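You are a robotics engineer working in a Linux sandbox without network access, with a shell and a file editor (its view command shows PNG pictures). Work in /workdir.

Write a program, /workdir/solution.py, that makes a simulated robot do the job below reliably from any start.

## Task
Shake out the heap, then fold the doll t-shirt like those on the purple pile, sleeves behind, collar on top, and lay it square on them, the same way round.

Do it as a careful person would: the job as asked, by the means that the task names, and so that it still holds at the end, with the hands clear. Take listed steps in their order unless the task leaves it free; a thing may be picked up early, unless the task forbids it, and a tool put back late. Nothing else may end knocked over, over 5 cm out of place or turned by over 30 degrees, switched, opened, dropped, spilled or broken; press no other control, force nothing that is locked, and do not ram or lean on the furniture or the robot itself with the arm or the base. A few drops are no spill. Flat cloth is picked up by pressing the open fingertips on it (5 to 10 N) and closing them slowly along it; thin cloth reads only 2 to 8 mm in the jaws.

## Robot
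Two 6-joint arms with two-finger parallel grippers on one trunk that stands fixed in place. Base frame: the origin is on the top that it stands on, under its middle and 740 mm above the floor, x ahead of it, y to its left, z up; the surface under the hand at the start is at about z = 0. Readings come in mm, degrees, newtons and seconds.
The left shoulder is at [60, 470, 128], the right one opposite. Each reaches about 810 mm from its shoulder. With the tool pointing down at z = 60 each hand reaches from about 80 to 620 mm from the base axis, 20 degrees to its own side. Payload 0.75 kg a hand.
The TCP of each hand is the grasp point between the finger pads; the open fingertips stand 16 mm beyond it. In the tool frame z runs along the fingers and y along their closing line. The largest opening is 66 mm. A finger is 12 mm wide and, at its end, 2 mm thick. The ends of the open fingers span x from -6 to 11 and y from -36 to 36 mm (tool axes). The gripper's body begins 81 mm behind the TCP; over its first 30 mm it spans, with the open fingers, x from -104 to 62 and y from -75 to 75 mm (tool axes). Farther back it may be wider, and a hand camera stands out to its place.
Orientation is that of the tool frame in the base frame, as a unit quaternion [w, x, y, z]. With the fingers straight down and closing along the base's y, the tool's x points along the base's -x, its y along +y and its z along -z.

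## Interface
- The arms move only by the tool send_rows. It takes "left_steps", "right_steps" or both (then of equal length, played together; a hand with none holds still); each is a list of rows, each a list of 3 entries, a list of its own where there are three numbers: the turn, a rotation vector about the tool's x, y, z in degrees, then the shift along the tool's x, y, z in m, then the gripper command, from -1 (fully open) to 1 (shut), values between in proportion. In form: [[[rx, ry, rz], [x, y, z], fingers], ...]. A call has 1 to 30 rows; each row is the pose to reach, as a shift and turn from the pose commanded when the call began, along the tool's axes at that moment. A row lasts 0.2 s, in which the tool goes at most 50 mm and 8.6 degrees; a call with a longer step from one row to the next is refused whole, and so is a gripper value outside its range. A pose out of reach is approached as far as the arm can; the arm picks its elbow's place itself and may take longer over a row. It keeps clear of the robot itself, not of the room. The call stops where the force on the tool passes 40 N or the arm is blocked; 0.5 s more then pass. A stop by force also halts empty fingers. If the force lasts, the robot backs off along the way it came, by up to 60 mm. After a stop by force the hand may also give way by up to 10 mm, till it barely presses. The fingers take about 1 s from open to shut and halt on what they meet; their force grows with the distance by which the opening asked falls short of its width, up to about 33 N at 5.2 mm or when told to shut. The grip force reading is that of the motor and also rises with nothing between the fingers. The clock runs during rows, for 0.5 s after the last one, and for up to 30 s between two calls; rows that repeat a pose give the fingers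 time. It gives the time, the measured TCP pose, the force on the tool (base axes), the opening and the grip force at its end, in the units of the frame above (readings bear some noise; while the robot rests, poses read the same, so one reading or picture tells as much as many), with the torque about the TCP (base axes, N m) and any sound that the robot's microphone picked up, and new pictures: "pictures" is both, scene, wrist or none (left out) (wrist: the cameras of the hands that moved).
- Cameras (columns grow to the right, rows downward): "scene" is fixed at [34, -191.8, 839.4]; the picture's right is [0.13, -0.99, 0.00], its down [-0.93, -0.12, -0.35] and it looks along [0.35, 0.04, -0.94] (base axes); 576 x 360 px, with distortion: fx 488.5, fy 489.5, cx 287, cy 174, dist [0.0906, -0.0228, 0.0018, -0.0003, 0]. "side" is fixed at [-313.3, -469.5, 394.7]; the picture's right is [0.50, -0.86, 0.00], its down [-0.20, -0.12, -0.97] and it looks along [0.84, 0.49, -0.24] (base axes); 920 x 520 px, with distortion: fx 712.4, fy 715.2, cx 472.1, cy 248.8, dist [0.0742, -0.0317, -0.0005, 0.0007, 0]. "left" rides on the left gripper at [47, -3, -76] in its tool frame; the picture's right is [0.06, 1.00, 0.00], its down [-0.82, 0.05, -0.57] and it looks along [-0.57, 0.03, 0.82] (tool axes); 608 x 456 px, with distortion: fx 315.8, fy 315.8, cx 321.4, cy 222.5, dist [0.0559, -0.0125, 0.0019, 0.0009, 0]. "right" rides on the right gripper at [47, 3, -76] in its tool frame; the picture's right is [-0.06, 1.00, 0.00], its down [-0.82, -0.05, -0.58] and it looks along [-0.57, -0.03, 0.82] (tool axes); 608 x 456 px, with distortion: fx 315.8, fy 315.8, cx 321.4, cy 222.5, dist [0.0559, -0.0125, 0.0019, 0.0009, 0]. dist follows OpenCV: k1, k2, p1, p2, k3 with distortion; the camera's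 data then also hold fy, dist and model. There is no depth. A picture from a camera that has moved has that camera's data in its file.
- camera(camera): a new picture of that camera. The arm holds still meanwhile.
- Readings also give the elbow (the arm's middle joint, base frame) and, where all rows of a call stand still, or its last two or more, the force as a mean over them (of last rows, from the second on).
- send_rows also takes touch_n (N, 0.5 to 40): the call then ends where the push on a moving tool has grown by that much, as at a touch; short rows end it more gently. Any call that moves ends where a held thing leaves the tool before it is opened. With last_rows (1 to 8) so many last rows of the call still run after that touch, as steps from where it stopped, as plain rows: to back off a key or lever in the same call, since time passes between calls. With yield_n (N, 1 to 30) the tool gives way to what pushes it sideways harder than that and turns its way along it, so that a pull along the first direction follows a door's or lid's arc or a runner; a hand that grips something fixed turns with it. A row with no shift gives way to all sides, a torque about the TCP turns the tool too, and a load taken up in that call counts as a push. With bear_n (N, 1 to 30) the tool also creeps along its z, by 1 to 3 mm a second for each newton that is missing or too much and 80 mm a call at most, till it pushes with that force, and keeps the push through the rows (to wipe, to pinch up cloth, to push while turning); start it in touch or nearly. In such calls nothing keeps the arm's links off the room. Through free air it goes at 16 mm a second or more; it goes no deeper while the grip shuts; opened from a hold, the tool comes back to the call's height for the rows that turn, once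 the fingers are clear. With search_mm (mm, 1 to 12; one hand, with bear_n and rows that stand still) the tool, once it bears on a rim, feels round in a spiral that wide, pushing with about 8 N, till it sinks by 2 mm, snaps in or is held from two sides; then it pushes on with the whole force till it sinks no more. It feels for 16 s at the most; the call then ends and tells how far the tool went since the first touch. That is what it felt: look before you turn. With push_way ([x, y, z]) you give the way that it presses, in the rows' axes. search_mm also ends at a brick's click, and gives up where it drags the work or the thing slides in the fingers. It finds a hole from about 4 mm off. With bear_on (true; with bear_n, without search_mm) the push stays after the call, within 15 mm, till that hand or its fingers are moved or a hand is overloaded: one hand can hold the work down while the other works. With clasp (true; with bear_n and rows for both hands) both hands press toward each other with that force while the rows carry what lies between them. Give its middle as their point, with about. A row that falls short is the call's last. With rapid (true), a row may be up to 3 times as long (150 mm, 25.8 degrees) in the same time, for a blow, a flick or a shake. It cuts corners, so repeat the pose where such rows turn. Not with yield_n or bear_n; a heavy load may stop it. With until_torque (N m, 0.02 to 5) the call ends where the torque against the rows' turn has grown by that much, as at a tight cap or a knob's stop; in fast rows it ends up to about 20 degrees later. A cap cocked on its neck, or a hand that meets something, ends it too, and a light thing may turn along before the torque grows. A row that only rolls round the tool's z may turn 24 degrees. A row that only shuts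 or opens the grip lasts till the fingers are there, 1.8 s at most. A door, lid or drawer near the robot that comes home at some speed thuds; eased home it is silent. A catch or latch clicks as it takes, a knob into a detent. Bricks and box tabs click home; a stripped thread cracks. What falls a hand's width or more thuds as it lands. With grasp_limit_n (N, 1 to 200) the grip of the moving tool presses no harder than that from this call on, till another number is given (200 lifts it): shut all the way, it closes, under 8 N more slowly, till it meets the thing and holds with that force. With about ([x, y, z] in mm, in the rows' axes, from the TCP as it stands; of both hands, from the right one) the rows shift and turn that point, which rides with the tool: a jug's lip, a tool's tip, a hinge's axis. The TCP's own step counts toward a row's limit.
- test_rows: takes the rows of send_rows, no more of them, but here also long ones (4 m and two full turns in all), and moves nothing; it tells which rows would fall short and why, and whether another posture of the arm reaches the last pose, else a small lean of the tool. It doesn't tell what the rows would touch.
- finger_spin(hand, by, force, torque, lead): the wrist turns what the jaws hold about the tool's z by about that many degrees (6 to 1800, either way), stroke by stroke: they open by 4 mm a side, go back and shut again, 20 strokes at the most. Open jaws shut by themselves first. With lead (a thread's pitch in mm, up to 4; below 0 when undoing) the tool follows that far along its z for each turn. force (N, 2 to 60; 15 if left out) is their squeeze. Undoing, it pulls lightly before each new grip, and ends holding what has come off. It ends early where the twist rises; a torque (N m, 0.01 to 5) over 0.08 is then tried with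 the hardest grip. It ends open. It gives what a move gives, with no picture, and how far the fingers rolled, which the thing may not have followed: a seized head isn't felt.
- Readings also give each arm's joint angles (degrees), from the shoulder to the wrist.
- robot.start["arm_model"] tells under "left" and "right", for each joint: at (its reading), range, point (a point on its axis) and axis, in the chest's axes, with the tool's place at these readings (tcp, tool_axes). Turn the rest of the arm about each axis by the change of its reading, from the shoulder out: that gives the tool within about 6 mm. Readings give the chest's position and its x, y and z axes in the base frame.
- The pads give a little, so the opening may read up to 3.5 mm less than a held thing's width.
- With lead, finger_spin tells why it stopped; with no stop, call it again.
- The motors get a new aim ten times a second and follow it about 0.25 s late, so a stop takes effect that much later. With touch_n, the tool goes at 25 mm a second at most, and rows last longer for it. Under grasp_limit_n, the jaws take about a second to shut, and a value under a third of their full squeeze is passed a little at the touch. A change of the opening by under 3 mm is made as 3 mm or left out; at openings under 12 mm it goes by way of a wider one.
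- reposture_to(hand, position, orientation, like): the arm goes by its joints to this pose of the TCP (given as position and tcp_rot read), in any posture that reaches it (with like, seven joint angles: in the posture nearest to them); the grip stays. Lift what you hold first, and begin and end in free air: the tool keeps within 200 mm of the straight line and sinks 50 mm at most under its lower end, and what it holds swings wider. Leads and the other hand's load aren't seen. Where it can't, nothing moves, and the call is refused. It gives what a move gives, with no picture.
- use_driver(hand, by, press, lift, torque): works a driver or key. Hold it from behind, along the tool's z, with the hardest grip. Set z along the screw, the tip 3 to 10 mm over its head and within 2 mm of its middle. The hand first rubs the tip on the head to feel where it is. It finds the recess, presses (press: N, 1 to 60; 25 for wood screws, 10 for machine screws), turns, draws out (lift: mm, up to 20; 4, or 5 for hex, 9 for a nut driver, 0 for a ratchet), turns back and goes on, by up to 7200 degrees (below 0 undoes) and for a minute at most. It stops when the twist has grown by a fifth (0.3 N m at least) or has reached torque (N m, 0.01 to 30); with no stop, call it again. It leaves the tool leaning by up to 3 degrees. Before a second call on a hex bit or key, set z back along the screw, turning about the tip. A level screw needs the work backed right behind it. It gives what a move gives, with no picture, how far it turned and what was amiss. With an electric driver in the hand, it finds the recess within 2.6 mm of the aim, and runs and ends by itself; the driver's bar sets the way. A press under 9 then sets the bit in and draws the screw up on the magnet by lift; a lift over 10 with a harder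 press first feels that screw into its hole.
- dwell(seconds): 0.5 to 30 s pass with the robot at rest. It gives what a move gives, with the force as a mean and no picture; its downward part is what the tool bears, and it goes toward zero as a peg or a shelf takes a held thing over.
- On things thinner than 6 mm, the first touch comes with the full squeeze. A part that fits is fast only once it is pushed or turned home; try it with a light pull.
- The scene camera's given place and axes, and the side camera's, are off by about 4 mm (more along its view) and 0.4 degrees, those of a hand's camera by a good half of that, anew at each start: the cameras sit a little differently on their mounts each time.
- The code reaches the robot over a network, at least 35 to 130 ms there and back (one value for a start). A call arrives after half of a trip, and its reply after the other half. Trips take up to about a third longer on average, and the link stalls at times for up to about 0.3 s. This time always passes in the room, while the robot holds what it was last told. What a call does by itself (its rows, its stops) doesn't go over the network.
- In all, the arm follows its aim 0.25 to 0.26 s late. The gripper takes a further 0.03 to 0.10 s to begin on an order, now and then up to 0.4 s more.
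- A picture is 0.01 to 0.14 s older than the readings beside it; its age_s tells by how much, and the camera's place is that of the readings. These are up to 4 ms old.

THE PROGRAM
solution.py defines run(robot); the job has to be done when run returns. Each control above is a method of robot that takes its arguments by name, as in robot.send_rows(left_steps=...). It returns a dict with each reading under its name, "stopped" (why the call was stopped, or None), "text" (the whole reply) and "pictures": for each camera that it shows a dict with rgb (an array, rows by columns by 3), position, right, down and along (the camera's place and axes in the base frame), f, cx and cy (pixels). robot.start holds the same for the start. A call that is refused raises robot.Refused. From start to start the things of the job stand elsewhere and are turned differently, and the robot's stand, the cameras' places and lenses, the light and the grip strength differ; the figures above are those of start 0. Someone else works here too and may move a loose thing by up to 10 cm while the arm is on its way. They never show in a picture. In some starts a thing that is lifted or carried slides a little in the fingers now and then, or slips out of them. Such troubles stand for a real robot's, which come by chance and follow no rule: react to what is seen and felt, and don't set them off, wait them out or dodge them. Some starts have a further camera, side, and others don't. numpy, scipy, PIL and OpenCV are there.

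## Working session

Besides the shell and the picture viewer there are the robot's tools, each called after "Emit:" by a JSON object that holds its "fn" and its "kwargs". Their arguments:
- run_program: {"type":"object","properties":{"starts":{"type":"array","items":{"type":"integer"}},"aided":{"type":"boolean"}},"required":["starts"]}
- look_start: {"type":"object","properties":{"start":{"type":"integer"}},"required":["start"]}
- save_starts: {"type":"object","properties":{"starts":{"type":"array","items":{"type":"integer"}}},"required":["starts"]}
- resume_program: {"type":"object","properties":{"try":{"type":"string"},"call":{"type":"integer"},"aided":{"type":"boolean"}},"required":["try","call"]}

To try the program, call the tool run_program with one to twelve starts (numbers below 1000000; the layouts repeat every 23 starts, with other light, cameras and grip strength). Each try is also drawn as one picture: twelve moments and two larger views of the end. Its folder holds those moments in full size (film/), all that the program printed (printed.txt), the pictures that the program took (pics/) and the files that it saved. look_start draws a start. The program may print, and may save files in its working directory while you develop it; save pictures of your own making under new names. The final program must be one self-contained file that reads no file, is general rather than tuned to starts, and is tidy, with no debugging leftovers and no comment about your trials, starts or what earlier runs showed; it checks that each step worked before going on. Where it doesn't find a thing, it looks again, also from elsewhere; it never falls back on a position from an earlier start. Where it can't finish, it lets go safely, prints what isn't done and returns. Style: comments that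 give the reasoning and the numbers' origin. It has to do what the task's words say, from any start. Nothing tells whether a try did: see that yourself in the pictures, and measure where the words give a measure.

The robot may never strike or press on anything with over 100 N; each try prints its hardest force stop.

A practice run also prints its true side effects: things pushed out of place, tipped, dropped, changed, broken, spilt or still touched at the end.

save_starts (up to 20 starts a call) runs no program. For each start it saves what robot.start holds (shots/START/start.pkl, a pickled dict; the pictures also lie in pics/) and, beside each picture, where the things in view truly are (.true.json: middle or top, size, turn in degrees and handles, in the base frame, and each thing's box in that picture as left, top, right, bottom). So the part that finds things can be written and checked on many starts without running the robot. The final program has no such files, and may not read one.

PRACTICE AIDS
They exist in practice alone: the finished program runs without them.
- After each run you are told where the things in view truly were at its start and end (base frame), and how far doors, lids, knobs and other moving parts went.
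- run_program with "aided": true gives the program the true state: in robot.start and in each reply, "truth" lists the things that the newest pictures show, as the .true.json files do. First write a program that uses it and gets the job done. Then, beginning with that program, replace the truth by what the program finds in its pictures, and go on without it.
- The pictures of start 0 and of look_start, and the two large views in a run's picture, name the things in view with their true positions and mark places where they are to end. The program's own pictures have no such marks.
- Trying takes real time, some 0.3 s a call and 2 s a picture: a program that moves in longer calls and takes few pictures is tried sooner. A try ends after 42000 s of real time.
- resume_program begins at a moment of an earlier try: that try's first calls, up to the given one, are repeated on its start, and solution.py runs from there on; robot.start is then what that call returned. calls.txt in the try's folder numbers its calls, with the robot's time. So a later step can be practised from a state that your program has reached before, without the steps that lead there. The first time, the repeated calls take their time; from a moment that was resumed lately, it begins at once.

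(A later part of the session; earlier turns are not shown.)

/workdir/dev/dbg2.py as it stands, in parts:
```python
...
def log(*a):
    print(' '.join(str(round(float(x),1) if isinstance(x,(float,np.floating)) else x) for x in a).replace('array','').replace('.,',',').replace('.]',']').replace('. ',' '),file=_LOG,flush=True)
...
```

Emit:
{"fn": "run_program", "kwargs": {"starts": [323,324,325,326,327,328,329,330,331,332,333,334]}}

```text
start 323: the program ran to its end; ended at 266 s after 121 calls; force stops 0; side effects: none; picture: runs/063_start323/film.png
truly, at the start (base frame, mm): purple doll t-shirt middle [340.0, -197.0, 21.0], its own corners (two of the hem, then the upper outer ends) [[264.0, -264.0, 2.0], [317.0, -258.0, 21.0], [416.0, -293.0, 3.0], [320.0, -99.0, 1.0]], the middle of its top edge [419.0, -243.0, 8.0], 27% lying open; folded doll t-shirt middle [398.0, -467.0, 30.0], turned -112.0 degrees; folded doll t-shirt middle [406.0, -472.0, 10.0], turned -114.0 degrees; scrap tray middle [235.0, 200.0, 11.0], turned -86.0 degrees
truly, at the end (base frame, mm): purple doll t-shirt middle [399.0, -467.0, 52.0], its own corners (two of the hem, then the upper outer ends) [[471.0, -467.0, 55.0], [434.0, -515.0, 50.0], [414.0, -499.0, 62.0], [436.0, -493.0, 51.0]], the middle of its top edge [489.0, -503.0, 42.0], 31% lying open; blue eye middle [314.0, 353.0, 64.0], turned -90.0 degrees; blue eye middle [314.0, 317.0, 64.0], turned -90.0 degrees; scrap tray middle [235.0, 200.0, 11.0], turned -86.0 degrees; leaflet middle [589.0, 335.0, 133.0], turned -90.0 degrees; folded doll t-shirt middle [411.0, -466.0, 30.0], turned -113.0 degrees; folded doll t-shirt middle [405.0, -471.0, 10.0], turned -112.0 degrees
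The shirt lies folded on the pile.

start 324: the program ran to its end; ended at 265 s after 126 calls; force stops 0; side effects: none; picture: runs/063_start324/film.png
truly, at the start (base frame, mm): purple doll t-shirt middle [373.0, -123.0, 21.0], its own corners (two of the hem, then the upper outer ends) [[323.0, -210.0, 2.0], [371.0, -188.0, 21.0], [477.0, -189.0, 3.0], [323.0, -37.0, 1.0]], the middle of its top edge [463.0, -140.0, 8.0], 27% lying open; blue eye middle [314.0, 353.0, 64.0], turned -90.0 degrees; blue eye middle [314.0, 317.0, 64.0], turned -90.0 degrees; leaflet middle [589.0, 335.0, 133.0], turned -90.0 degrees; folded doll t-shirt middle [263.0, -432.0, 30.0], turned -84.0 degrees; folded doll t-shirt middle [273.0, -425.0, 10.0], turned -86.0 degrees; scrap tray middle [235.0, 200.0, 11.0], turned -86.0 degrees
truly, at the end (base frame, mm): purple doll t-shirt middle [284.0, -423.0, 54.0], its own corners (two of the hem, then the upper outer ends) [[351.0, -386.0, 49.0], [350.0, -430.0, 52.0], [292.0, -433.0, 64.0], [332.0, -424.0, 51.0]], the middle of its top edge [373.0, -428.0, 43.0], 28% lying open; blue eye middle [314.0, 353.0, 64.0], turned -90.0 degrees; blue eye middle [314.0, 317.0, 64.0], turned -90.0 degrees; scrap tray middle [235.0, 200.0, 11.0], turned -86.0 degrees; leaflet middle [589.0, 335.0, 133.0], turned -90.0 degrees; folded doll t-shirt middle [293.0, -424.0, 30.0], turned -92.0 degrees; folded doll t-shirt middle [292.0, -420.0, 10.0], turned -88.0 degrees
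The shirt lies folded on the pile.

start 325: the program ran to its end; ended at 284 s after 133 calls; force stops 0; side effects: none; picture: runs/063_start325/film.png
truly, at the start (base frame, mm): purple doll t-shirt middle [383.0, -135.0, 21.0], its own corners (two of the hem, then the upper outer ends) [[299.0, -189.0, 2.0], [351.0, -192.0, 21.0], [444.0, -242.0, 3.0], [380.0, -35.0, 1.0]], the middle of its top edge [455.0, -192.0, 8.0], 27% lying open; folded doll t-shirt middle [301.0, -444.0, 30.0], turned -82.0 degrees; scrap tray middle [235.0, 200.0, 11.0], turned -86.0 degrees; folded doll t-shirt middle [311.0, -435.0, 10.0], turned -85.0 degrees
truly, at the end (base frame, mm): purple doll t-shirt middle [301.0, -438.0, 51.0], its own corners (two of the hem, then the upper outer ends) [[344.0, -374.0, 50.0], [367.0, -432.0, 48.0], [348.0, -386.0, 48.0], [336.0, -455.0, 54.0]], the middle of its top edge [397.0, -429.0, 43.0], 30% lying open; blue eye middle [314.0, 353.0, 64.0], turned -90.0 degrees; blue eye middle [314.0, 317.0, 64.0], turned -90.0 degrees; scrap tray middle [235.0, 200.0, 11.0], turned -86.0 degrees; leaflet middle [589.0, 335.0, 133.0], turned -90.0 degrees; folded doll t-shirt middle [314.0, -436.0, 30.0], turned -81.0 degrees; folded doll t-shirt middle [316.0, -425.0, 10.0], turned -82.0 degrees
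The shirt lies folded on the pile.

start 326: the program ran to its end; ended at 282 s after 146 calls; force stops 0; side effects: none; picture: runs/063_start326/film.png
truly, at the start (base frame, mm): purple doll t-shirt middle [297.0, -161.0, 21.0], its own corners (two of the hem, then the upper outer ends) [[255.0, -252.0, 2.0], [301.0, -226.0, 21.0], [406.0, -218.0, 3.0], [240.0, -79.0, 1.0]], the middle of its top edge [388.0, -170.0, 8.0], 26% lying open; blue eye middle [314.0, 353.0, 64.0], turned -90.0 degrees; folded doll t-shirt middle [339.0, -481.0, 30.0], turned -104.0 degrees; blue eye middle [314.0, 317.0, 64.0], turned -90.0 degrees; folded doll t-shirt middle [348.0, -487.0, 10.0], turned -107.0 degrees; leaflet middle [589.0, 335.0, 133.0], turned -90.0 degrees; scrap tray middle [235.0, 200.0, 11.0], turned -86.0 degrees
truly, at the end (base frame, mm): purple doll t-shirt middle [319.0, -463.0, 52.0], its own corners (two of the hem, then the upper outer ends) [[397.0, -428.0, 44.0], [358.0, -501.0, 49.0], [379.0, -471.0, 41.0], [345.0, -509.0, 55.0]], the middle of its top edge [414.0, -490.0, 42.0], 31% lying open; blue eye middle [314.0, 353.0, 64.0], turned -90.0 degrees; blue eye middle [314.0, 317.0, 64.0], turned -90.0 degrees; scrap tray middle [235.0, 200.0, 11.0], turned -86.0 degrees; leaflet middle [589.0, 335.0, 133.0], turned -90.0 degrees; folded doll t-shirt middle [333.0, -473.0, 30.0], turned -100.0 degrees; folded doll t-shirt middle [322.0, -476.0, 10.0], turned -103.0 degrees
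The shirt lies folded on the pile.

start 327: the program ran to its end; ended at 242 s after 117 calls; force stops 0; side effects: none; picture: runs/063_start327/film.png
truly, at the start (base frame, mm): purple doll t-shirt middle [311.0, -184.0, 21.0], its own corners (two of the hem, then the upper outer ends) [[251.0, -264.0, 2.0], [301.0, -248.0, 21.0], [406.0, -262.0, 3.0], [272.0, -92.0, 1.0]], the middle of its top edge [398.0, -212.0, 8.0], 27% lying open; blue eye middle [314.0, 353.0, 64.0], turned -90.0 degrees; blue eye middle [314.0, 317.0, 64.0], turned -90.0 degrees; leaflet middle [589.0, 335.0, 133.0], turned -90.0 degrees; folded doll t-shirt middle [325.0, -430.0, 30.0], turned -92.0 degrees; folded doll t-shirt middle [333.0, -430.0, 10.0], turned -95.0 degrees; scrap tray middle [235.0, 200.0, 11.0], turned -86.0 degrees
truly, at the end (base frame, mm): purple doll t-shirt middle [317.0, -428.0, 53.0], its own corners (two of the hem, then the upper outer ends) [[385.0, -431.0, 50.0], [386.0, -470.0, 42.0], [355.0, -378.0, 45.0], [354.0, -459.0, 52.0]], the middle of its top edge [411.0, -424.0, 42.0], 28% lying open; blue eye middle [314.0, 353.0, 64.0], turned -90.0 degrees; blue eye middle [314.0, 317.0, 64.0], turned -90.0 degrees; scrap tray middle [235.0, 200.0, 11.0], turned -86.0 degrees; leaflet middle [589.0, 335.0, 133.0], turned -90.0 degrees; folded doll t-shirt middle [324.0, -425.0, 30.0], turned -90.0 degrees; folded doll t-shirt middle [323.0, -427.0, 10.0], turned -91.0 degrees
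The shirt lies folded on the pile.

start 328: the program ran to its end; ended at 255 s after 120 calls; force stops 0; side effects: none; picture: runs/063_start328/film.png
truly, at the start (base frame, mm): purple doll t-shirt middle [358.0, -202.0, 21.0], its own corners (two of the hem, then the upper outer ends) [[282.0, -268.0, 2.0], [334.0, -263.0, 21.0], [434.0, -299.0, 3.0], [339.0, -104.0, 1.0]], the middle of its top edge [437.0, -248.0, 8.0], 27% lying open; blue eye middle [314.0, 353.0, 64.0], turned -90.0 degrees; blue eye middle [314.0, 317.0, 64.0], turned -90.0 degrees; leaflet middle [589.0, 335.0, 133.0], turned -90.0 degrees; folded doll t-shirt middle [392.0, -432.0, 30.0], turned -105.0 degrees; scrap tray middle [235.0, 200.0, 11.0], turned -86.0 degrees; folded doll t-shirt middle [400.0, -438.0, 10.0], turned -108.0 degrees
truly, at the end (base frame, mm): purple doll t-shirt middle [383.0, -424.0, 53.0], its own corners (two of the hem, then the upper outer ends) [[457.0, -405.0, 49.0], [436.0, -449.0, 49.0], [411.0, -439.0, 48.0], [410.0, -452.0, 55.0]], the middle of its top edge [473.0, -443.0, 43.0], 28% lying open; blue eye middle [314.0, 353.0, 64.0], turned -90.0 degrees; blue eye middle [314.0, 317.0, 64.0], turned -90.0 degrees; scrap tray middle [235.0, 200.0, 11.0], turned -86.0 degrees; leaflet middle [589.0, 335.0, 133.0], turned -90.0 degrees; folded doll t-shirt middle [393.0, -422.0, 30.0], turned -105.0 degrees; folded doll t-shirt middle [389.0, -431.0, 10.0], turned -102.0 degrees
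The shirt lies folded on the pile.

start 329: the program ran to its end; ended at 250 s after 117 calls; force stops 0; side effects: none; picture: runs/063_start329/film.png
truly, at the start (base frame, mm): purple doll t-shirt middle [397.0, -196.0, 21.0], its own corners (two of the hem, then the upper outer ends) [[328.0, -270.0, 2.0], [380.0, -259.0, 21.0], [482.0, -285.0, 3.0], [368.0, -101.0, 1.0]], the middle of its top edge [480.0, -234.0, 8.0], 26% lying open; blue eye middle [314.0, 353.0, 64.0], turned -90.0 degrees; blue eye middle [314.0, 317.0, 64.0], turned -90.0 degrees; folded doll t-shirt middle [437.0, -415.0, 30.0], turned -52.0 degrees; leaflet middle [589.0, 335.0, 133.0], turned -90.0 degrees; folded doll t-shirt middle [439.0, -409.0, 10.0], turned -54.0 degrees; scrap tray middle [235.0, 200.0, 11.0], turned -86.0 degrees
truly, at the end (base frame, mm): purple doll t-shirt middle [421.0, -419.0, 52.0], its own corners (two of the hem, then the upper outer ends) [[462.0, -359.0, 48.0], [492.0, -396.0, 47.0], [411.0, -360.0, 49.0], [470.0, -414.0, 54.0]], the middle of its top edge [495.0, -359.0, 43.0], 29% lying open; blue eye middle [314.0, 353.0, 64.0], turned -90.0 degrees; blue eye middle [314.0, 317.0, 64.0], turned -90.0 degrees; scrap tray middle [235.0, 200.0, 11.0], turned -86.0 degrees; leaflet middle [589.0, 335.0, 133.0], turned -90.0 degrees; folded doll t-shirt middle [440.0, -411.0, 30.0], turned -54.0 degrees; folded doll t-shirt middle [434.0, -409.0, 10.0], turned -52.0 degrees
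The shirt lies folded on the pile.

start 330: the program ran to its end; ended at 263 s after 133 calls; force stops 0; side effects: none; picture: runs/063_start330/film.png
truly, at the start (base frame, mm): purple doll t-shirt middle [363.0, -123.0, 21.0], its own corners (two of the hem, then the upper outer ends) [[305.0, -205.0, 2.0], [355.0, -187.0, 21.0], [460.0, -198.0, 3.0], [321.0, -32.0, 1.0]], the middle of its top edge [451.0, -148.0, 8.0], 26% lying open; blue eye middle [314.0, 353.0, 64.0], turned -90.0 degrees; blue eye middle [314.0, 317.0, 64.0], turned -90.0 degrees; leaflet middle [589.0, 335.0, 133.0], turned -90.0 degrees; folded doll t-shirt middle [375.0, -488.0, 30.0], turned -107.0 degrees; folded doll t-shirt middle [383.0, -494.0, 10.0], turned -110.0 degrees; scrap tray middle [235.0, 200.0, 11.0], turned -86.0 degrees
truly, at the end (base frame, mm): purple doll t-shirt middle [372.0, -493.0, 52.0], its own corners (two of the hem, then the upper outer ends) [[460.0, -446.0, 47.0], [417.0, -561.0, 45.0], [397.0, -552.0, 61.0], [385.0, -529.0, 55.0]], the middle of its top edge [468.0, -515.0, 42.0], 31% lying open; blue eye middle [314.0, 353.0, 64.0], turned -90.0 degrees; blue eye middle [314.0, 317.0, 64.0], turned -90.0 degrees; scrap tray middle [235.0, 200.0, 11.0], turned -86.0 degrees; leaflet middle [589.0, 335.0, 133.0], turned -90.0 degrees; folded doll t-shirt middle [385.0, -490.0, 30.0], turned -106.0 degrees; folded doll t-shirt middle [385.0, -497.0, 10.0], turned -103.0 degrees
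The shirt lies folded on the pile.

start 331: the program ran to its end; ended at 258 s after 129 calls; force stops 0; side effects: none; picture: runs/063_start331/film.png
truly, at the start (base frame, mm): purple doll t-shirt middle [370.0, -113.0, 21.0], its own corners (two of the hem, then the upper outer ends) [[319.0, -199.0, 2.0], [368.0, -178.0, 21.0], [473.0, -180.0, 3.0], [321.0, -26.0, 1.0]], the middle of its top edge [460.0, -131.0, 8.0], 27% lying open; blue eye middle [314.0, 353.0, 64.0], turned -90.0 degrees; blue eye middle [314.0, 317.0, 64.0], turned -90.0 degrees; leaflet middle [589.0, 335.0, 133.0], turned -90.0 degrees; folded doll t-shirt middle [410.0, -411.0, 30.0], turned -61.0 degrees; folded doll t-shirt middle [415.0, -401.0, 10.0], turned -64.0 degrees; scrap tray middle [235.0, 200.0, 11.0], turned -86.0 degrees
truly, at the end (base frame, mm): purple doll t-shirt middle [397.0, -412.0, 52.0], its own corners (two of the hem, then the upper outer ends) [[430.0, -347.0, 49.0], [461.0, -399.0, 47.0], [409.0, -364.0, 49.0], [445.0, -430.0, 60.0]], the middle of its top edge [481.0, -366.0, 42.0], 29% lying open; blue eye middle [314.0, 353.0, 64.0], turned -90.0 degrees; blue eye middle [314.0, 317.0, 64.0], turned -90.0 degrees; scrap tray middle [235.0, 200.0, 11.0], turned -86.0 degrees; leaflet middle [589.0, 335.0, 133.0], turned -90.0 degrees; folded doll t-shirt middle [407.0, -409.0, 30.0], turned -63.0 degrees; folded doll t-shirt middle [410.0, -400.0, 10.0], turned -64.0 degrees
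The shirt lies folded on the pile.

start 332: the program ran to its end; ended at 285 s after 139 calls; force stops 0; side effects: none; picture: runs/063_start332/film.png
truly, at the start (base frame, mm): purple doll t-shirt middle [326.0, -125.0, 21.0], its own corners (two of the hem, then the upper outer ends) [[254.0, -195.0, 2.0], [306.0, -187.0, 21.0], [407.0, -218.0, 3.0], [302.0, -28.0, 1.0]], the middle of its top edge [407.0, -166.0, 8.0], 27% lying open; blue eye middle [314.0, 353.0, 64.0], turned -90.0 degrees; blue eye middle [314.0, 317.0, 64.0], turned -90.0 degrees; folded doll t-shirt middle [377.0, -479.0, 30.0], turned -112.0 degrees; folded doll t-shirt middle [385.0, -483.0, 10.0], turned -115.0 degrees; leaflet middle [589.0, 335.0, 133.0], turned -90.0 degrees; scrap tray middle [235.0, 200.0, 11.0], turned -86.0 degrees
truly, at the end (base frame, mm): purple doll t-shirt middle [365.0, -482.0, 53.0], its own corners (two of the hem, then the upper outer ends) [[441.0, -476.0, 48.0], [428.0, -524.0, 49.0], [398.0, -450.0, 49.0], [379.0, -519.0, 53.0]], the middle of its top edge [452.0, -515.0, 42.0], 28% lying open; blue eye middle [314.0, 353.0, 64.0], turned -90.0 degrees; blue eye middle [314.0, 317.0, 64.0], turned -90.0 degrees; scrap tray middle [235.0, 200.0, 11.0], turned -86.0 degrees; leaflet middle [589.0, 335.0, 133.0], turned -90.0 degrees; folded doll t-shirt middle [378.0, -484.0, 30.0], turned -109.0 degrees; folded doll t-shirt middle [387.0, -481.0, 10.0], turned -103.0 degrees
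The shirt lies folded on the pile.

start 333: the program ran to its end; ended at 264 s after 130 calls; force stops 0; side effects: none; picture: runs/063_start333/film.png
truly, at the start (base frame, mm): purple doll t-shirt middle [390.0, -195.0, 21.0], its own corners (two of the hem, then the upper outer ends) [[303.0, -243.0, 2.0], [355.0, -250.0, 21.0], [445.0, -305.0, 3.0], [393.0, -95.0, 1.0]], the middle of its top edge [459.0, -256.0, 8.0], 26% lying open; blue eye middle [364.0, 353.0, 64.0], turned -90.0 degrees; eye clamp middle [351.0, 335.0, 58.0], turned -90.0 degrees; blue eye middle [364.0, 317.0, 64.0], turned -90.0 degrees; folded doll t-shirt middle [390.0, -464.0, 30.0], turned -111.0 degrees; leaflet middle [639.0, 335.0, 133.0], turned -90.0 degrees; folded doll t-shirt middle [398.0, -469.0, 10.0], turned -114.0 degrees; scrap tray middle [285.0, 200.0, 11.0], turned -86.0 degrees
truly, at the end (base frame, mm): purple doll t-shirt middle [387.0, -462.0, 52.0], its own corners (two of the hem, then the upper outer ends) [[465.0, -423.0, 47.0], [452.0, -518.0, 45.0], [428.0, -422.0, 51.0], [423.0, -489.0, 50.0]], the middle of its top edge [478.0, -489.0, 42.0], 30% lying open; blue eye middle [364.0, 353.0, 64.0], turned -90.0 degrees; blue eye middle [364.0, 317.0, 64.0], turned -90.0 degrees; scrap tray middle [285.0, 200.0, 11.0], turned -86.0 degrees; folded doll t-shirt middle [396.0, -463.0, 30.0], turned -106.0 degrees; leaflet middle [639.0, 335.0, 133.0], turned -90.0 degrees; folded doll t-shirt middle [411.0, -417.0, 10.0], turned -90.0 degrees
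The shirt lies folded on the pile.

start 334: the program ran to its end; ended at 259 s after 129 calls; force stops 0; side effects: none; picture: runs/063_start334/film.png
truly, at the start (base frame, mm): purple doll t-shirt middle [354.0, -100.0, 21.0], its own corners (two of the hem, then the upper outer ends) [[279.0, -167.0, 2.0], [331.0, -162.0, 21.0], [431.0, -196.0, 3.0], [334.0, -3.0, 1.0]], the middle of its top edge [434.0, -145.0, 8.0], 27% lying open; folded doll t-shirt middle [346.0, -471.0, 30.0], turned -79.0 degrees; folded doll t-shirt middle [355.0, -459.0, 10.0], turned -81.0 degrees; scrap tray middle [235.0, 200.0, 11.0], turned -86.0 degrees
truly, at the end (base frame, mm): purple doll t-shirt middle [335.0, -472.0, 52.0], its own corners (two of the hem, then the upper outer ends) [[424.0, -419.0, 50.0], [400.0, -505.0, 49.0], [374.0, -441.0, 48.0], [369.0, -501.0, 53.0]], the middle of its top edge [424.0, -456.0, 45.0], 29% lying open; scrap tray middle [235.0, 200.0, 11.0], turned -86.0 degrees; leaflet middle [589.0, 335.0, 133.0], turned -90.0 degrees; folded doll t-shirt middle [354.0, -468.0, 30.0], turned -79.0 degrees; folded doll t-shirt middle [352.0, -462.0, 10.0], turned -84.0 degrees
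The shirt lies folded on the pile.
```

```bash
cd /workdir; cat dev/fin.py; python3 dev/fin.py 063 4 323,411,-466,-113 324,293,-424,-92 325,314,-436,-81 326,333,-473,-100 327,324,-425,-90 328,393,-422,-105 329,440,-411,-54 330,385,-490,-106 331,407,-409,-63 332,378,-484,-109 333,396,-463,-106 334,354,-468,-79
```

```text
"""end views of a final-build run: the last picture that shows the stack, rectified in its fitted frame"""
import sys,glob,json,numpy as np,cv2
from PIL import Image
sys.path.insert(0,'/workdir/dev'); from mont import mont
S={}; exec(open('/workdir/dev/main.py').read().replace('#DEBUG','def log(*a): pass'),S)
def load(f):
    p=json.load(open(f[:-4]+'.json')); p={k:(np.array(v) if isinstance(v,list) else v) for k,v in p.items()}; p['rgb']=np.array(Image.open(f).convert('RGB')); return p
def rect(p,fr,z,half=135,res=0.8):
    a=np.arange(half,-half,-res); pts=fr.place(np.stack(np.meshgrid(a,a,indexing='ij'),-1))
    u,v=S['project'](p,np.dstack([pts,np.full(pts.shape[:2],z)])); im=cv2.remap(p['rgb'],u,v,cv2.INTER_CUBIC)[...,::-1].copy()
    for m,c in ((0,(0,255,0)),(25,(0,0,255))):
        for s in (-1,1):
            im[int((half+s*(89+m))/res),::5]=c; im[::5,int((half+s*(81.5+m))/res)]=c
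    return im
if __name__=='__main__':
    run=sys.argv[1]; ims=[];lab=[]
    for item in sys.argv[3:]:
        n,x,y,a=item.split(','); fr=S['Frame']((float(x),float(y)),float(a)+90)
        fs=[f for f in sorted(glob.glob(f'/workdir/runs/{run}_start{n}/pics/*.png')) if 'side' not in f]
        ims.append(rect(load(fs[-1]),fr,52.0)); lab.append(n+' '+fs[-1].split('/')[-1][:-4])
    cv2.imwrite('/workdir/view/a.png',mont(ims,int(sys.argv[2]),1,lab))
```

View /workdir/view/a.png

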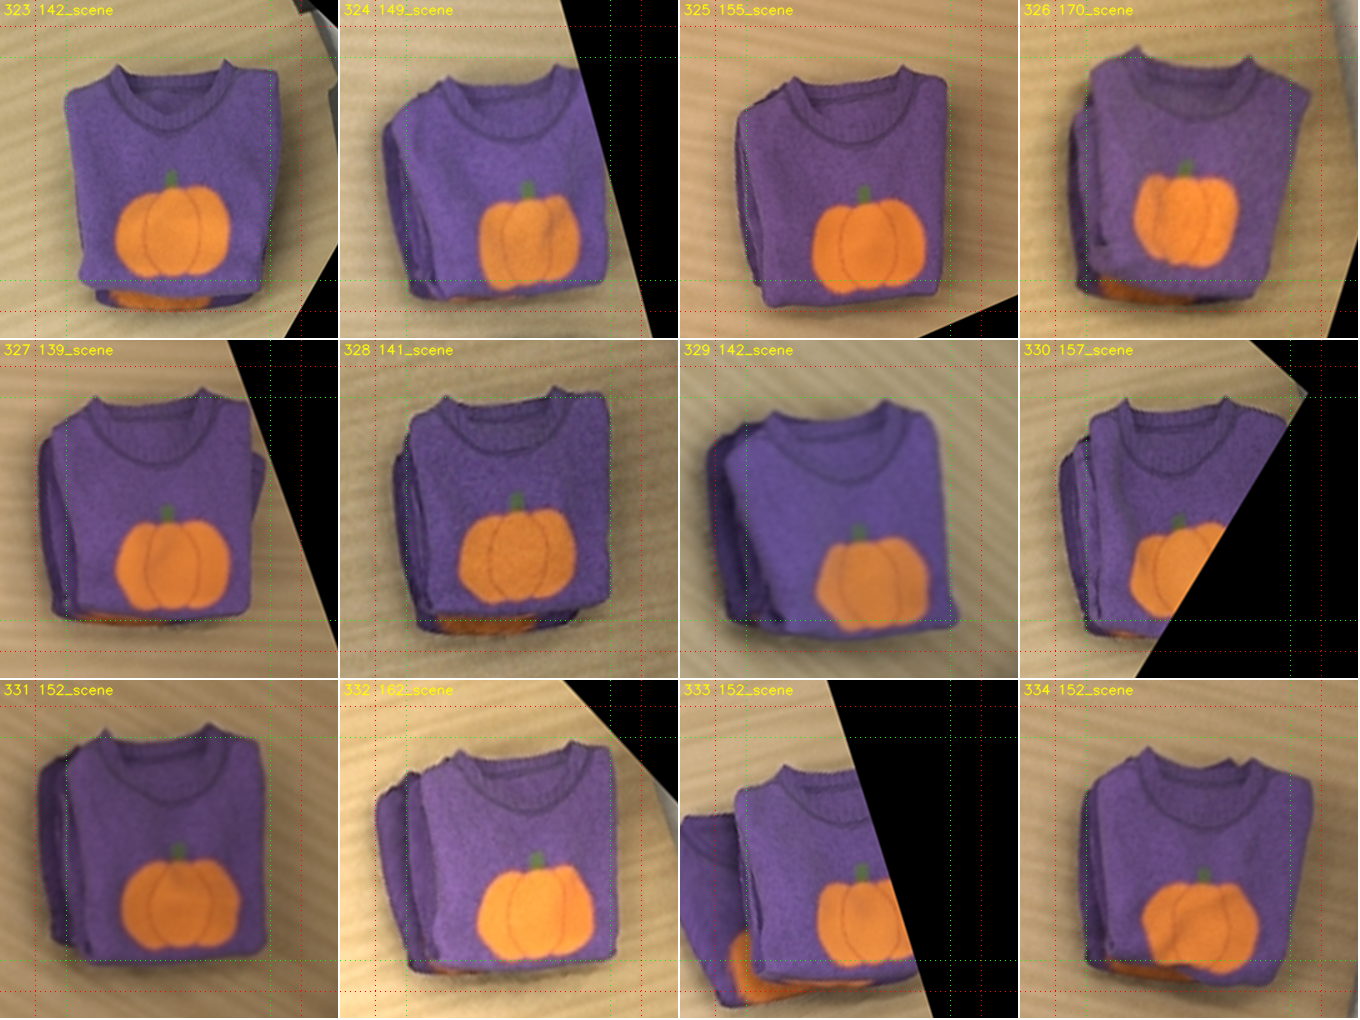

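```bash
cd /workdir && tail -42 runs/063_start333/calls.txt | cut -c1-200; ls runs/063_start333/pics | grep png | tail -12; ls runs/063_start333/film
```

```text
89 185.2 s camera
90 188.5 s send_rows
91 190.2 s send_rows
92 191.9 s send_rows
93 193.5 s send_rows
94 194.9 s send_rows
95 196.1 s send_rows
96 197.5 s send_rows
97 197.6 s camera
98 198.7 s send_rows
99 201.5 s send_rows
100 205.1 s send_rows
101 205.2 s camera
102 208.3 s send_rows
103 211.7 s send_rows
104 214.8 s send_rows
105 214.9 s camera
106 218.9 s send_rows
107 220.6 s send_rows
108 221.8 s send_rows
109 223.5 s send_rows
110 226.8 s send_rows
111 226.8 s camera
112 232.3 s send_rows
113 233.9 s send_rows
114 235.2 s send_rows
115 236.5 s send_rows
116 238.1 s send_rows
117 243.1 s send_rows
118 243.1 s camera
119 248.5 s send_rows
120 250.1 s send_rows
121 251.8 s send_rows
122 253.2 s send_rows
123 254.4 s send_rows
124 255.6 s send_rows
125 256.8 s send_rows
126 258.0 s send_rows
127 259.6 s send_rows
128 262.8 s send_rows
129 262.9 s camera
130 264.1 s send_rows
084_scene.png
094_scene.png
096_right.png
102_left.png
103_right.png
108_left.png
117_scene.png
121_scene.png
125_scene.png
132_scene.png
140_scene.png
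152_scene.png
00_0s.png
01_16s.png
02_35s.png
03_62s.png
04_85s.png
05_96s.png
06_133s.png
07_150s.png
08_179s.png
09_215s.png
10_243s.png
11_264s.png
```

View /workdir/runs/063_start333/film.png

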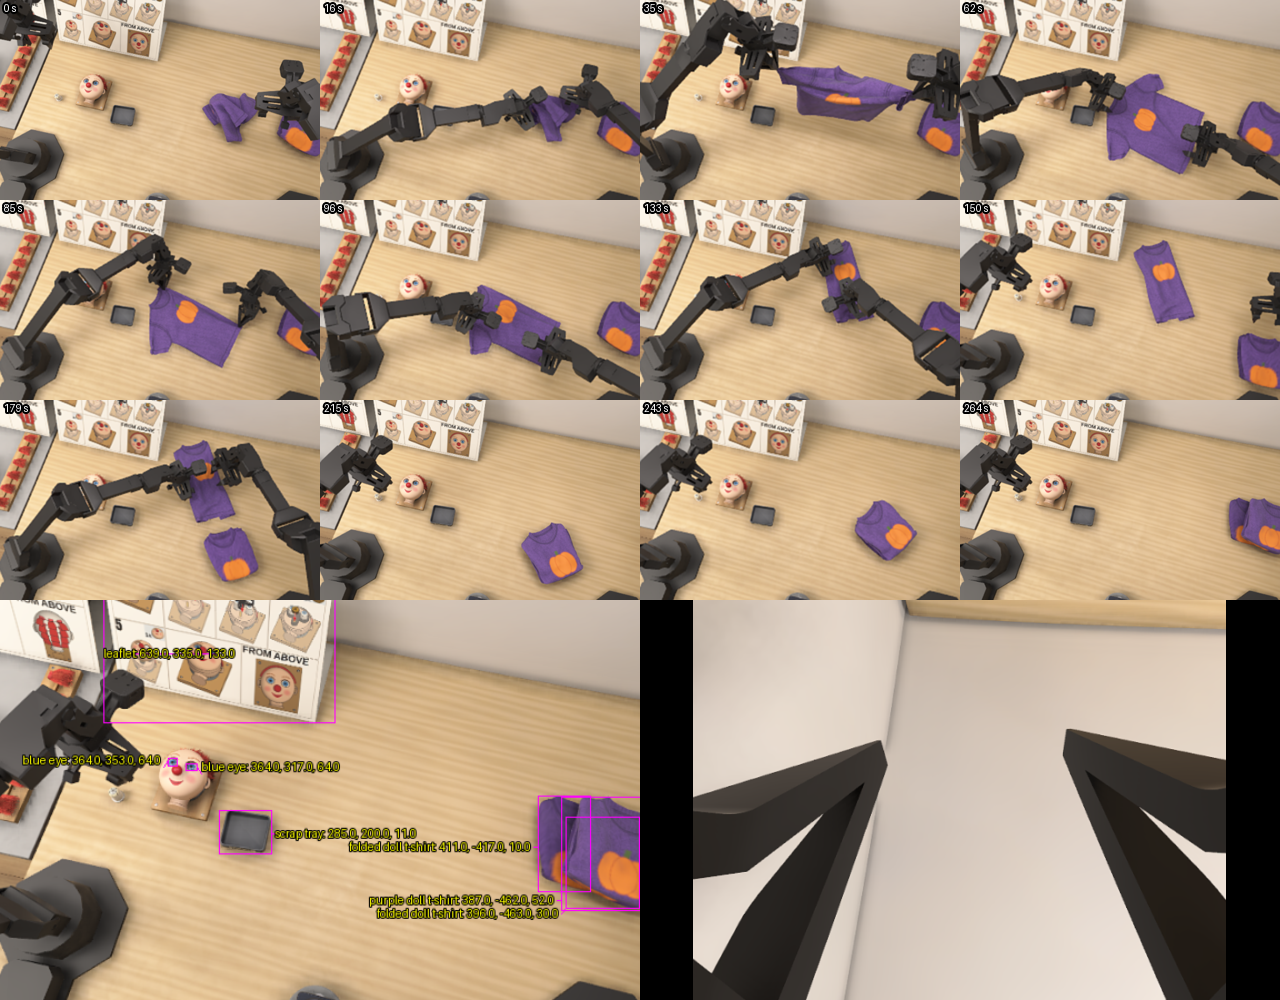

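```bash
cd /workdir && ls -la runs/063_start333/ ; cat runs/063_start333/pics/152_scene.json | head -50 | tr -d '\n' | cut -c1-900; echo; ls runs/063_start333/pics | head -50 | tr '\n' ' '; grep -h -A12 "plan" runs/062_start313/log.txt | tail -60
```

```text
total 1608
drwxr-xr-x   4 agent agent    4096 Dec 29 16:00 .
drwxr-xr-x 339 agent agent   12288 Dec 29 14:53 ..
-rw-r--r--   1 agent agent    2620 Jan  1  1970 calls.txt
drwxr-xr-x   2 agent agent    4096 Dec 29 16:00 film
-rw-r--r--   1 agent agent 1537556 Jan  1  1970 film.png
drwxr-xr-x   2 agent agent    4096 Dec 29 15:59 pics
-rw-r--r--   1 agent agent      35 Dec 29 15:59 printed.txt
-rw-r--r--   1 agent agent   73724 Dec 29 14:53 solution.py
{"position": [39.3, 6.0, 1001.0], "right": [0.2207, -0.9753, 0.0], "down": [-0.9202, -0.2083, -0.3313], "along": [0.3231, 0.0731, -0.9435], "f": 488.5, "cx": 287.0, "cy": 174.0, "fy": 489.5, "dist": [0.0906, -0.0228, 0.0018, -0.0003, 0], "model": "radial", "age_s": 0.098}

000_left.json 000_left.png 000_right.json 000_right.png 000_scene.json 000_scene.png 000_side.json 000_side.png 002_scene.json 002_scene.png 004_scene.json 004_scene.png 006_left.json 006_left.png 007_right.json 007_right.png 031_scene.json 031_scene.png 036_scene.json 036_scene.png 038_left.json 038_left.png 039_right.json 039_right.png 053_scene.json 053_scene.png 055_left.json 055_left.png 056_right.json 056_right.png 069_scene.json 069_scene.png 074_scene.json 074_scene.png 076_scene.json 076_scene.png 084_scene.json 084_scene.png 094_scene.json 094_scene.png 096_right.json 096_right.png 102_left.json 102_left.png 103_right.json 103_right.png 108_left.json 108_left.png 117_scene.json 117_scene.png   plan 824.7 [(2, 136, 30), (1, 250, 27)]
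 down [-1  0  2]
  e [-2  1 -3] 14.0
  e [-0 -0  1] 13.3
  e [-1 -0  3] 12.1
   tilt 0.0 flip -180.0
PILE [ 284 -435] -0.1 3.9 1.0
  true rel [([-6,  1,  0]), ([ 0,  4, -2])]
  off [2 8 0] with [-0 -0] 0.0
  plan 408.9 [(1, 242, 29)]
 down [1 1 2]
  e [-4 -1  5] 6.7
  e [-3 -1  1] 6.5
  e [-1 -3  1] 6.6
  e [ 0 -1  1] 7.0
   tilt -2.5 flip 0.0
PILE [ 258 -200] 24.0 3.1 1.0
  off [10 -8 -5] with [-1  0] 0.0
BROUGHT 1.0 [ 4 -8 -5] 169.2
 grasp [('left', ([478, -25]), -61, ([ 15, -26])), ('right', ([ 516, -108]), -61, ([-10,  17]))]
 offset right [-14   4] 96.0
   NEAR 13.9 [473 -26   4] [ 503 -104   18]
--
  plan 784.8 [(0, 97, 22), (3, 360, -74)]
 down [0 1 2]
  e [-3 -4  4] 6.6
  e [-2 -1  2] 9.0
   tilt 10.0 flip 0.0
PILE [ 352 -152] 39.0 3.3 1.0
  off [-1 -4 -4] with [-13   2] 0.0
  plan 517.8 [(3, 352, -67)]
 down [-1  1  2]
  e [-4 -1 -4] 5.7
  e [-1  0 -3] 14.8
  e [-0  1  0] 13.2
  e [-1  1  0] 13.3
  e [-1  2  1] 13.2
   tilt 10.0 flip 180.0
PILE [ 412 -471] -30.5 6.0 1.0
  true rel [([-5,  4,  2]), ([-10,  -2,   4])]
  off [-4  6 -2] with [-12   2] 2.4
BROUGHT 1.0 [-5  6  0] 257.6
END pile [ 409 -465] -29.0 lower [([-5, -6,  2])] corners [[-84, -66, 50], [72, -89, 53], [77, 77, 56], [-81, 73, 61]] oc [[64, 37, 46], [45, -37, 49], [7, -14, 53], [40, 14, 45]] neck [[86, -5, 42]] centre [[-7, -4, 52]] top 75.0 {'lies_open': 0.3}
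```

```bash
cd /workdir && cat > dev/pushz.py <<'EOF'
import glob,re,numpy as np
n=lambda s:[float(x) for x in re.findall(r'-?\d+\.?\d*',s)]
rows=[]
for d in sorted(glob.glob('/workdir/runs/0[4-6]*_start*')):
    try: L=open(d+'/log.txt').read().split('\n')
    except: continue
    pushes=[];cur=None;after=False;gz=None
    for l in L:
        if l.startswith(' band'):
            m=re.search(r" z (-?[\d.]+) (-?[\d.]+)",l); gz=float(m.group(2)) if m else None
        if l.startswith('TOP'): after=True
        if l.startswith(' down'): cur=[n(l)[2]]; pushes.append((after,cur))
        if l.startswith('  e [') and cur is not None: cur.append(n(l)[2])
    e=[l for l in L if l.startswith('END')]
    first=[l for l in L if 'true rel' in l]
    if not e or not pushes: continue
    low=n(re.search(r'lower \[(.*?)\] corners',e[-1]).group(1)) if 'lower' in e[-1] else []
    f=n(first[0]) if first else []
    ch=np.array(low[:3])-(np.array(f[3:6])-np.array(f[:3])) if len(low)>=3 and len(f)>=6 else None
    zs=[z for a,p in pushes if a for z in p[1:]]
    if zs: rows.append((d[14:],np.mean(zs),max(zs),gz,ch,[p for a,p in pushes if a][-1]))
print(len(rows))
a=np.array([(r[1],r[2]) for r in rows]); print('mean z err',a.mean(0),a.std(0),np.percentile(a,[5,50,95,100],axis=0))
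for r in sorted(rows,key=lambda r:-r[2])[:14]: print(r[0],round(r[1],1),r[2],r[3],r[4],r[5])
print()
for r in sorted([r for r in rows if r[4] is not None],key=lambda r:-np.hypot(*r[4][:2]))[:14]: print(r[0],round(r[1],1),r[2],r[3],r[4],r[5])
g=np.array([r[3] for r in rows if r[3] is not None]); print('gz',g.mean(),g.std(),g.min(),g.max())
EOF
python3 dev/pushz.py; cat dev/e_halve.py | head -30; cat dev/dbg2.py
```

```text
103
mean z err [1.15832145 3.93203883] [0.61528499 1.28669167] [[ 0.16818182  2.        ]
 [ 1.2         4.        ]
 [ 2.          6.        ]
 [ 3.13333333 10.        ]]
047_start241 3.1 10.0 13.5 [ -6. -11.  16.] [3.0, -6.0, -0.0]
045_start228 0.5 6.0 9.1 [-9. -7.  5.] [4.0, -5.0, -3.0, 1.0, 1.0, -0.0]
046_start252 0.6 6.0 4.5 [20. -4.  6.] [3.0, 0.0, 1.0]
047_start228 2.3 6.0 8.4 [-11.  -8.   4.] [3.0, 6.0, 1.0]
056_start300 1.5 6.0 0.1 [-14.  -6.   0.] [3.0, -5.0, 2.0, 3.0, -1.0, 0.0]
061_start252 1.8 6.0 4.3 [-10.  -5.   3.] [-0.0, 3.0, 3.0, -0.0]
061_start313 1.4 6.0 7.8 [-14.  -9.  10.] [2.0, 4.0]
062_start252 1.3 6.0 4.2 [-8. -3.  4.] [4.0, -0.0, 4.0, 0.0]
062_start322 2.0 6.0 7.5 [-5. -3.  3.] [1.0, 2.0, 4.0, 6.0]
040_start202 1.9 5.0 7.7 [-8. -1.  2.] [1.0, 5.0, 2.0, 1.0, -1.0]
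040_start205 0.9 5.0 8.2 [-17.  -6.   5.] [-0.0, -5.0, -1.0, 1.0, 2.0]
041_start133 1.0 5.0 8.9 [ 0. -1.  3.] [1.0, 5.0, 2.0, 0.0, 0.0]
042_start215 1.4 5.0 5.7 [-8. -6.  7.] [5.0, 2.0, -1.0, 0.0, 1.0, 2.0]
042_start220 1.7 5.0 -0.6 [-8. -6.  4.] [0.0, 0.0, 2.0, 3.0, 0.0, 0.0]

046_start252 0.6 6.0 4.5 [20. -4.  6.] [3.0, 0.0, 1.0]
062_start319 1.1 3.0 2.3 [-19.  -5.   8.] [2.0, 3.0]
047_start252 0.8 4.0 4.5 [-12. -14.   2.] [3.0, -1.0]
040_start205 0.9 5.0 8.2 [-17.  -6.   5.] [-0.0, -5.0, -1.0, 1.0, 2.0]
061_start321 1.4 5.0 4.8 [-16.  -6.  -1.] [2.0, 0.0, 2.0, 2.0]
061_start313 1.4 6.0 7.8 [-14.  -9.  10.] [2.0, 4.0]
047_start205 0.9 3.0 8.9 [-16.  -2.   7.] [6.0, -5.0, -0.0, 0.0, 1.0]
042_start223 0.4 3.0 7.8 [-13.  -9.   7.] [2.0, -6.0, -0.0, 3.0, -0.0, -2.0]
056_start300 1.5 6.0 0.1 [-14.  -6.   0.] [3.0, -5.0, 2.0, 3.0, -1.0, 0.0]
062_start313 0.6 4.0 7.0 [-12.  -9.   5.] [2.0, -4.0, -3.0, 0.0, 0.0, 1.0]
061_start319 1.8 4.0 2.6 [-14.  -5.   5.] [-0.0, 4.0, 1.0, 1.0]
047_start240 0.8 4.0 13.2 [-13.  -7.   3.] [4.0, 4.0, 2.0, -0.0, -3.0, -2.0]
047_start256 2.1 4.0 -1.2 [-14.  -4.  -3.] [2.0, 2.0, 4.0]
041_start16 0.0 3.0 7.8 [-12.  -8.   6.] [3.0, -6.0, -2.0, 1.0, 1.0, 2.0]
gz 5.539805825242717 3.803149941411628 -2.2 13.6
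def snap(A):
    try: A.picture('side')
    except Exception as e: pass
def run(robot):
    arms=Arms(robot); arms.pose={'left':PARK['left'],'right':eased('right',ALOFT)}
    try:
        pile=Frame(RUNWAY.place([-338-114.,0]),27)
        sight,shirt=see_lying(arms,pile,RUNWAY,8.0,CREASE_HEM,CREASE_HEM)
        shirt=shirt._replace(frame=Frame(shirt.frame.origin,25.5))
        pile=see_pile(arms,PILE,pile,depth_map(sight.mask)>-12)
        pile=halve_onto(arms,sight,shirt,pile)
        look=learn_look(arms,pile)
        truths(arms,'LAID'); truths(arms,' rel',pile)
        snap(arms)
        bring(arms,pile,look,Frame((398,-457),-22),(16.,16.,8.))
        park(arms,aloft=True); arms.picture('scene'); truths(arms,'END'); snap(arms)
    except Halt as why:
        log('HALT',why); release(arms,60.)
np.set_printoptions(precision=0,suppress=True,linewidth=220)
_LOG=open('log.txt','w')
def log(*a):
    print(' '.join(str(round(float(x),1) if isinstance(x,(float,np.floating)) else x) for x in a).replace('array','').replace('.,',',').replace('.]',']').replace('. ',' '),file=_LOG,flush=True)
def things(A):
    T=A.reading.get('truth') or []
    return T.get('things',T) if isinstance(T,dict) else T
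def truths(A,tag,rel=None):
    T=things(A)
    P=sorted([t for t in T if 'folded' in t['name']],key=lambda t:-t['centre'][2]); P=[Frame(t['centre'][:2],t['yaw']+90) for t in P]
    if tag==' rel':
        if rel is not None and P: log('  true rel',[rel.miss(p) for p in P])
        return
    for t in T:
        if 'purple' in t['name']:
            if tag=='LOOK': log(tag,'oc',np.array(t['own_corners']).astype(int).tolist(),'neck',np.array(t['neck']).astype(int).tolist(),'open',t['lies_open']*100,'top',t['top_z'])
            elif P:
                f=P[0]; L=lambda q:np.c_[f.local(np.array(q)[:,:2]),np.array(q)[:,2]].round().astype(int).tolist()
                log(tag,'pile',f.origin,f.angle,'lower',[f.miss(p) for p in P[1:]],'corners',L(t['corners']),'oc',L(t['own_corners']),'neck',L([t['neck']]),'centre',L([t['centre']]),'top',t['top_z'],{k:v for k,v in t.items() if k not in('name','centre','corners','top_z','own_corners','neck','box')})
            else: log(tag,t)
def rep(A,tag,hands=('left','right')):
    s=f"{tag} t={A.reading['time']:.1f}"
    for h in hands:
        p=A.measured(h).tip; s+=f" | {h[0]} {p.round().astype(int)} e={(p-A.pose[h].tip).round().astype(int)} w={A.width(h)}"
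    log(s)
def snap(A,cam='side'):
    if cam in A.robot.start['pictures']: A.picture(cam)
def note(reply):
    for l in reply['text'].split('\n'):
        if l.strip() and not l.startswith(('time','left_','right_','chest','pictures','left joints','right joints','stops so')): log('   TEXT',l[:60],np.array(reply.get('right_contact_force',0)),np.array(reply.get('right_position',0)))
def audit(A,rows):
    n=len(next(iter(rows.values())))
    P=[{h:rows[h][k] if h in rows else A.pose[h] for h in HANDS} for k in range(n)]
    c=[clearance(p['left'],p['right']) for p in P]; k=int(np.argmin(c))
    if c[k]<20: log('   NEAR',c[k],P[k]['left'].tip,P[k]['right'].tip)
    for h in rows:
        for name,f,lim in (('STRAIN',lambda p:strain(h,p),3),('ROOM',lambda p:-room(h,p),-2),('ROLL',lambda p:abs(wrist_angles(h,p)[1]),155)):
            p=max(rows[h],key=f)
            if f(p)>lim: log('   '+name,h,f(p),p.tip,p.yaw,p.lean)
PILES=[(313,-485,22),(398,-467,-22),(263,-432,6),(301,-444,8),(339,-481,-14),(325,-430,-2),(392,-432,-15),(437,-415,38),(375,-488,-17),(410,-411,29),(377,-479,-22),(390,-464,-21),(347,-470,11),(430,-455,25),(405,-473,-30),(336,-401,6),(386,-427,-27),(312,-421,-8),(418,-426,10),(444,-480,28),(371,-375,-20),(393,-377,-19),(307,-406,24)]
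```

```bash
cd /workdir && grep -h -E "^(pinch|slid| band)" runs/062_start313/log.txt | cut -c1-200; cat > dev/pushz2.py <<'EOF'
import glob,re,numpy as np
n=lambda s:[float(x) for x in re.findall(r'-?\d+\.?\d*',s)]
rows={}
for d in sorted(glob.glob('/workdir/runs/0[4-6]*_start*')):
    try: L=open(d+'/log.txt').read().split('\n')
    except: continue
    P=[n(l.split('| r')[1])[:3] for l in L if l.startswith('pinch') and '| r' in l]
    tz=[p for p in P if p[0]<400 and p[2]<15][1:]
    gz=[float(re.search(r" z (-?[\d.]+) (-?[\d.]+)",l).group(2)) for l in L if l.startswith(' band')]
    e=[l for l in L if l.startswith('END')]; lay=[l for l in L if l.startswith('LAID')]
    first=[l for l in L if 'true rel' in l]
    if not e or not first or not gz or len(tz)<2 or 'lower' not in e[-1]: continue
    low=n(re.search(r'lower \[(.*?)\] corners',e[-1]).group(1)); f=n(first[0])
    if len(low)<3 or len(f)<6: continue
    F=[float(l.split()[-1]) for l in L if l.startswith('  e [')]
    rows[d[14:]]=(tz[-2][2],tz[-1][2],gz[-1],*low[:3],max(F),np.mean(F))
a=np.array(list(rows.values())); np.set_printoptions(precision=2,suppress=True,linewidth=150)
print(len(a),'\nmean',a.mean(0),'\nstd',a.std(0),'\nmin',a.min(0),'\nmax',a.max(0)); print(np.corrcoef(a.T))
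for k,v in sorted(rows.items(),key=lambda kv:kv[1][0]+kv[1][1])[:12]: print(k,np.array(v))
for k,v in sorted(rows.items(),key=lambda kv:kv[1][0]+kv[1][1])[-12:]: print(k,np.array(v))
EOF
python3 dev/pushz2.py
```

```text
pinch t=25.1 | l [290 -92   9] e=[ 0 -7  7] w=4.4 | r [ 465 -146    3] e=[0 7 7] w=4.7
slid t=57.9 | l [366  64   3] e=[ 3 -4  7] w=61.6 | r [ 275 -211    8] e=[8 8 7] w=61.9
pinch t=77.7 | l [423  28   2] e=[ 3 -3  7] w=4.7 | r [ 323 -233    4] e=[5 4 7] w=4.2
pinch t=107.6 | l [307  63   3] e=[ 4 -3  7] w=3.1 | r [ 230 -208    4] e=[5 2 7] w=3.9
slid t=131.4 | l [591 -27  16] e=[-14 -13   7] w=30.2 | r [ 397 -119    5] e=[-1  0  7] w=30.2
pinch t=196.2 | l [458 -26   9] e=[1 1 7] w=6.8 | r [ 506 -101    7] e=[1 3 7] w=8.3
 band -70.6 70.6 grips [ 4 40] [ -1 -47] mid -3.7 z 11.1 7.0 closed [([ 7, 37]), ([  1, -45])]
13 
mean [ 3.15  3.23  6.05  4.31 -7.46 -0.46 12.15  9.48] 
std [0.77 0.42 3.21 5.54 2.9  1.22 1.06 0.44] 
min [  2.     3.     3.    -4.   -11.    -3.    10.6    8.72] 
max [ 5.    4.   13.2  19.    1.    2.   15.   10.11]
[[ 1.    0.84  0.78  0.24  0.2  -0.5   0.36 -0.09]
 [ 0.84  1.    0.8   0.23  0.4  -0.39  0.3   0.06]
 [ 0.78  0.8   1.   -0.1  -0.11 -0.22  0.24 -0.28]
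 [ 0.24  0.23 -0.1   1.    0.7   0.09 -0.32 -0.19]
 [ 0.2   0.4  -0.11  0.7   1.   -0.06 -0.25  0.07]
 [-0.5  -0.39 -0.22  0.09 -0.06  1.   -0.39 -0.19]
 [ 0.36  0.3   0.24 -0.32 -0.25 -0.39  1.    0.6 ]
 [-0.09  0.06 -0.28 -0.19  0.07 -0.19  0.6   1.  ]]
042_start224 [ 2.    3.    3.2   3.   -9.    0.   12.8   9.93]
045_start224 [ 2.    3.    3.4   0.   -7.    0.   12.3   9.82]
040_start201 [ 3.    3.    3.3   5.   -6.    0.   12.4   9.88]
040_start211 [ 3.    3.    7.1  10.   -9.    2.   11.5   8.92]
041_start17 [ 3.    3.    3.    9.   -7.    0.   11.8   9.88]
056_start17 [ 3.    3.    3.1   1.   -8.   -2.   12.4  10.11]
056_start303 [ 3.    3.    6.7   1.   -9.   -2.   11.    8.72]
061_start303 [  3.     3.     6.5    2.   -10.     0.    11.4    9.12]
061_start316 [ 3.    3.    3.4   4.   -5.    0.   12.7   9.36]
062_start303 [  3.     3.     6.7    1.   -11.     0.    11.4    8.95]
041_start212 [ 4.    4.    7.5  19.    1.   -1.   10.6   9.16]
047_start240 [ 4.    4.   13.2  -4.   -8.    0.   12.6   9.67]
045_start224 [ 2.    3.    3.4   0.   -7.    0.   12.3   9.82]
040_start201 [ 3.    3.    3.3   5.   -6.    0.   12.4   9.88]
040_start211 [ 3.    3.    7.1  10.   -9.    2.   11.5   8.92]
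041_start17 [ 3.    3.    3.    9.   -7.    0.   11.8   9.88]
056_start17 [ 3.    3.    3.1   1.   -8.   -2.   12.4  10.11]
056_start303 [ 3.    3.    6.7   1.   -9.   -2.   11.    8.72]
061_start303 [  3.     3.     6.5    2.   -10.     0.    11.4    9.12]
061_start316 [ 3.    3.    3.4   4.   -5.    0.   12.7   9.36]
062_start303 [  3.     3.     6.7    1.   -11.     0.    11.4    8.95]
041_start212 [ 4.    4.    7.5  19.    1.   -1.   10.6   9.16]
047_start240 [ 4.    4.   13.2  -4.   -8.    0.   12.6   9.67]
042_start217 [ 5.    4.   11.6   5.   -9.   -3.   15.    9.75]
```

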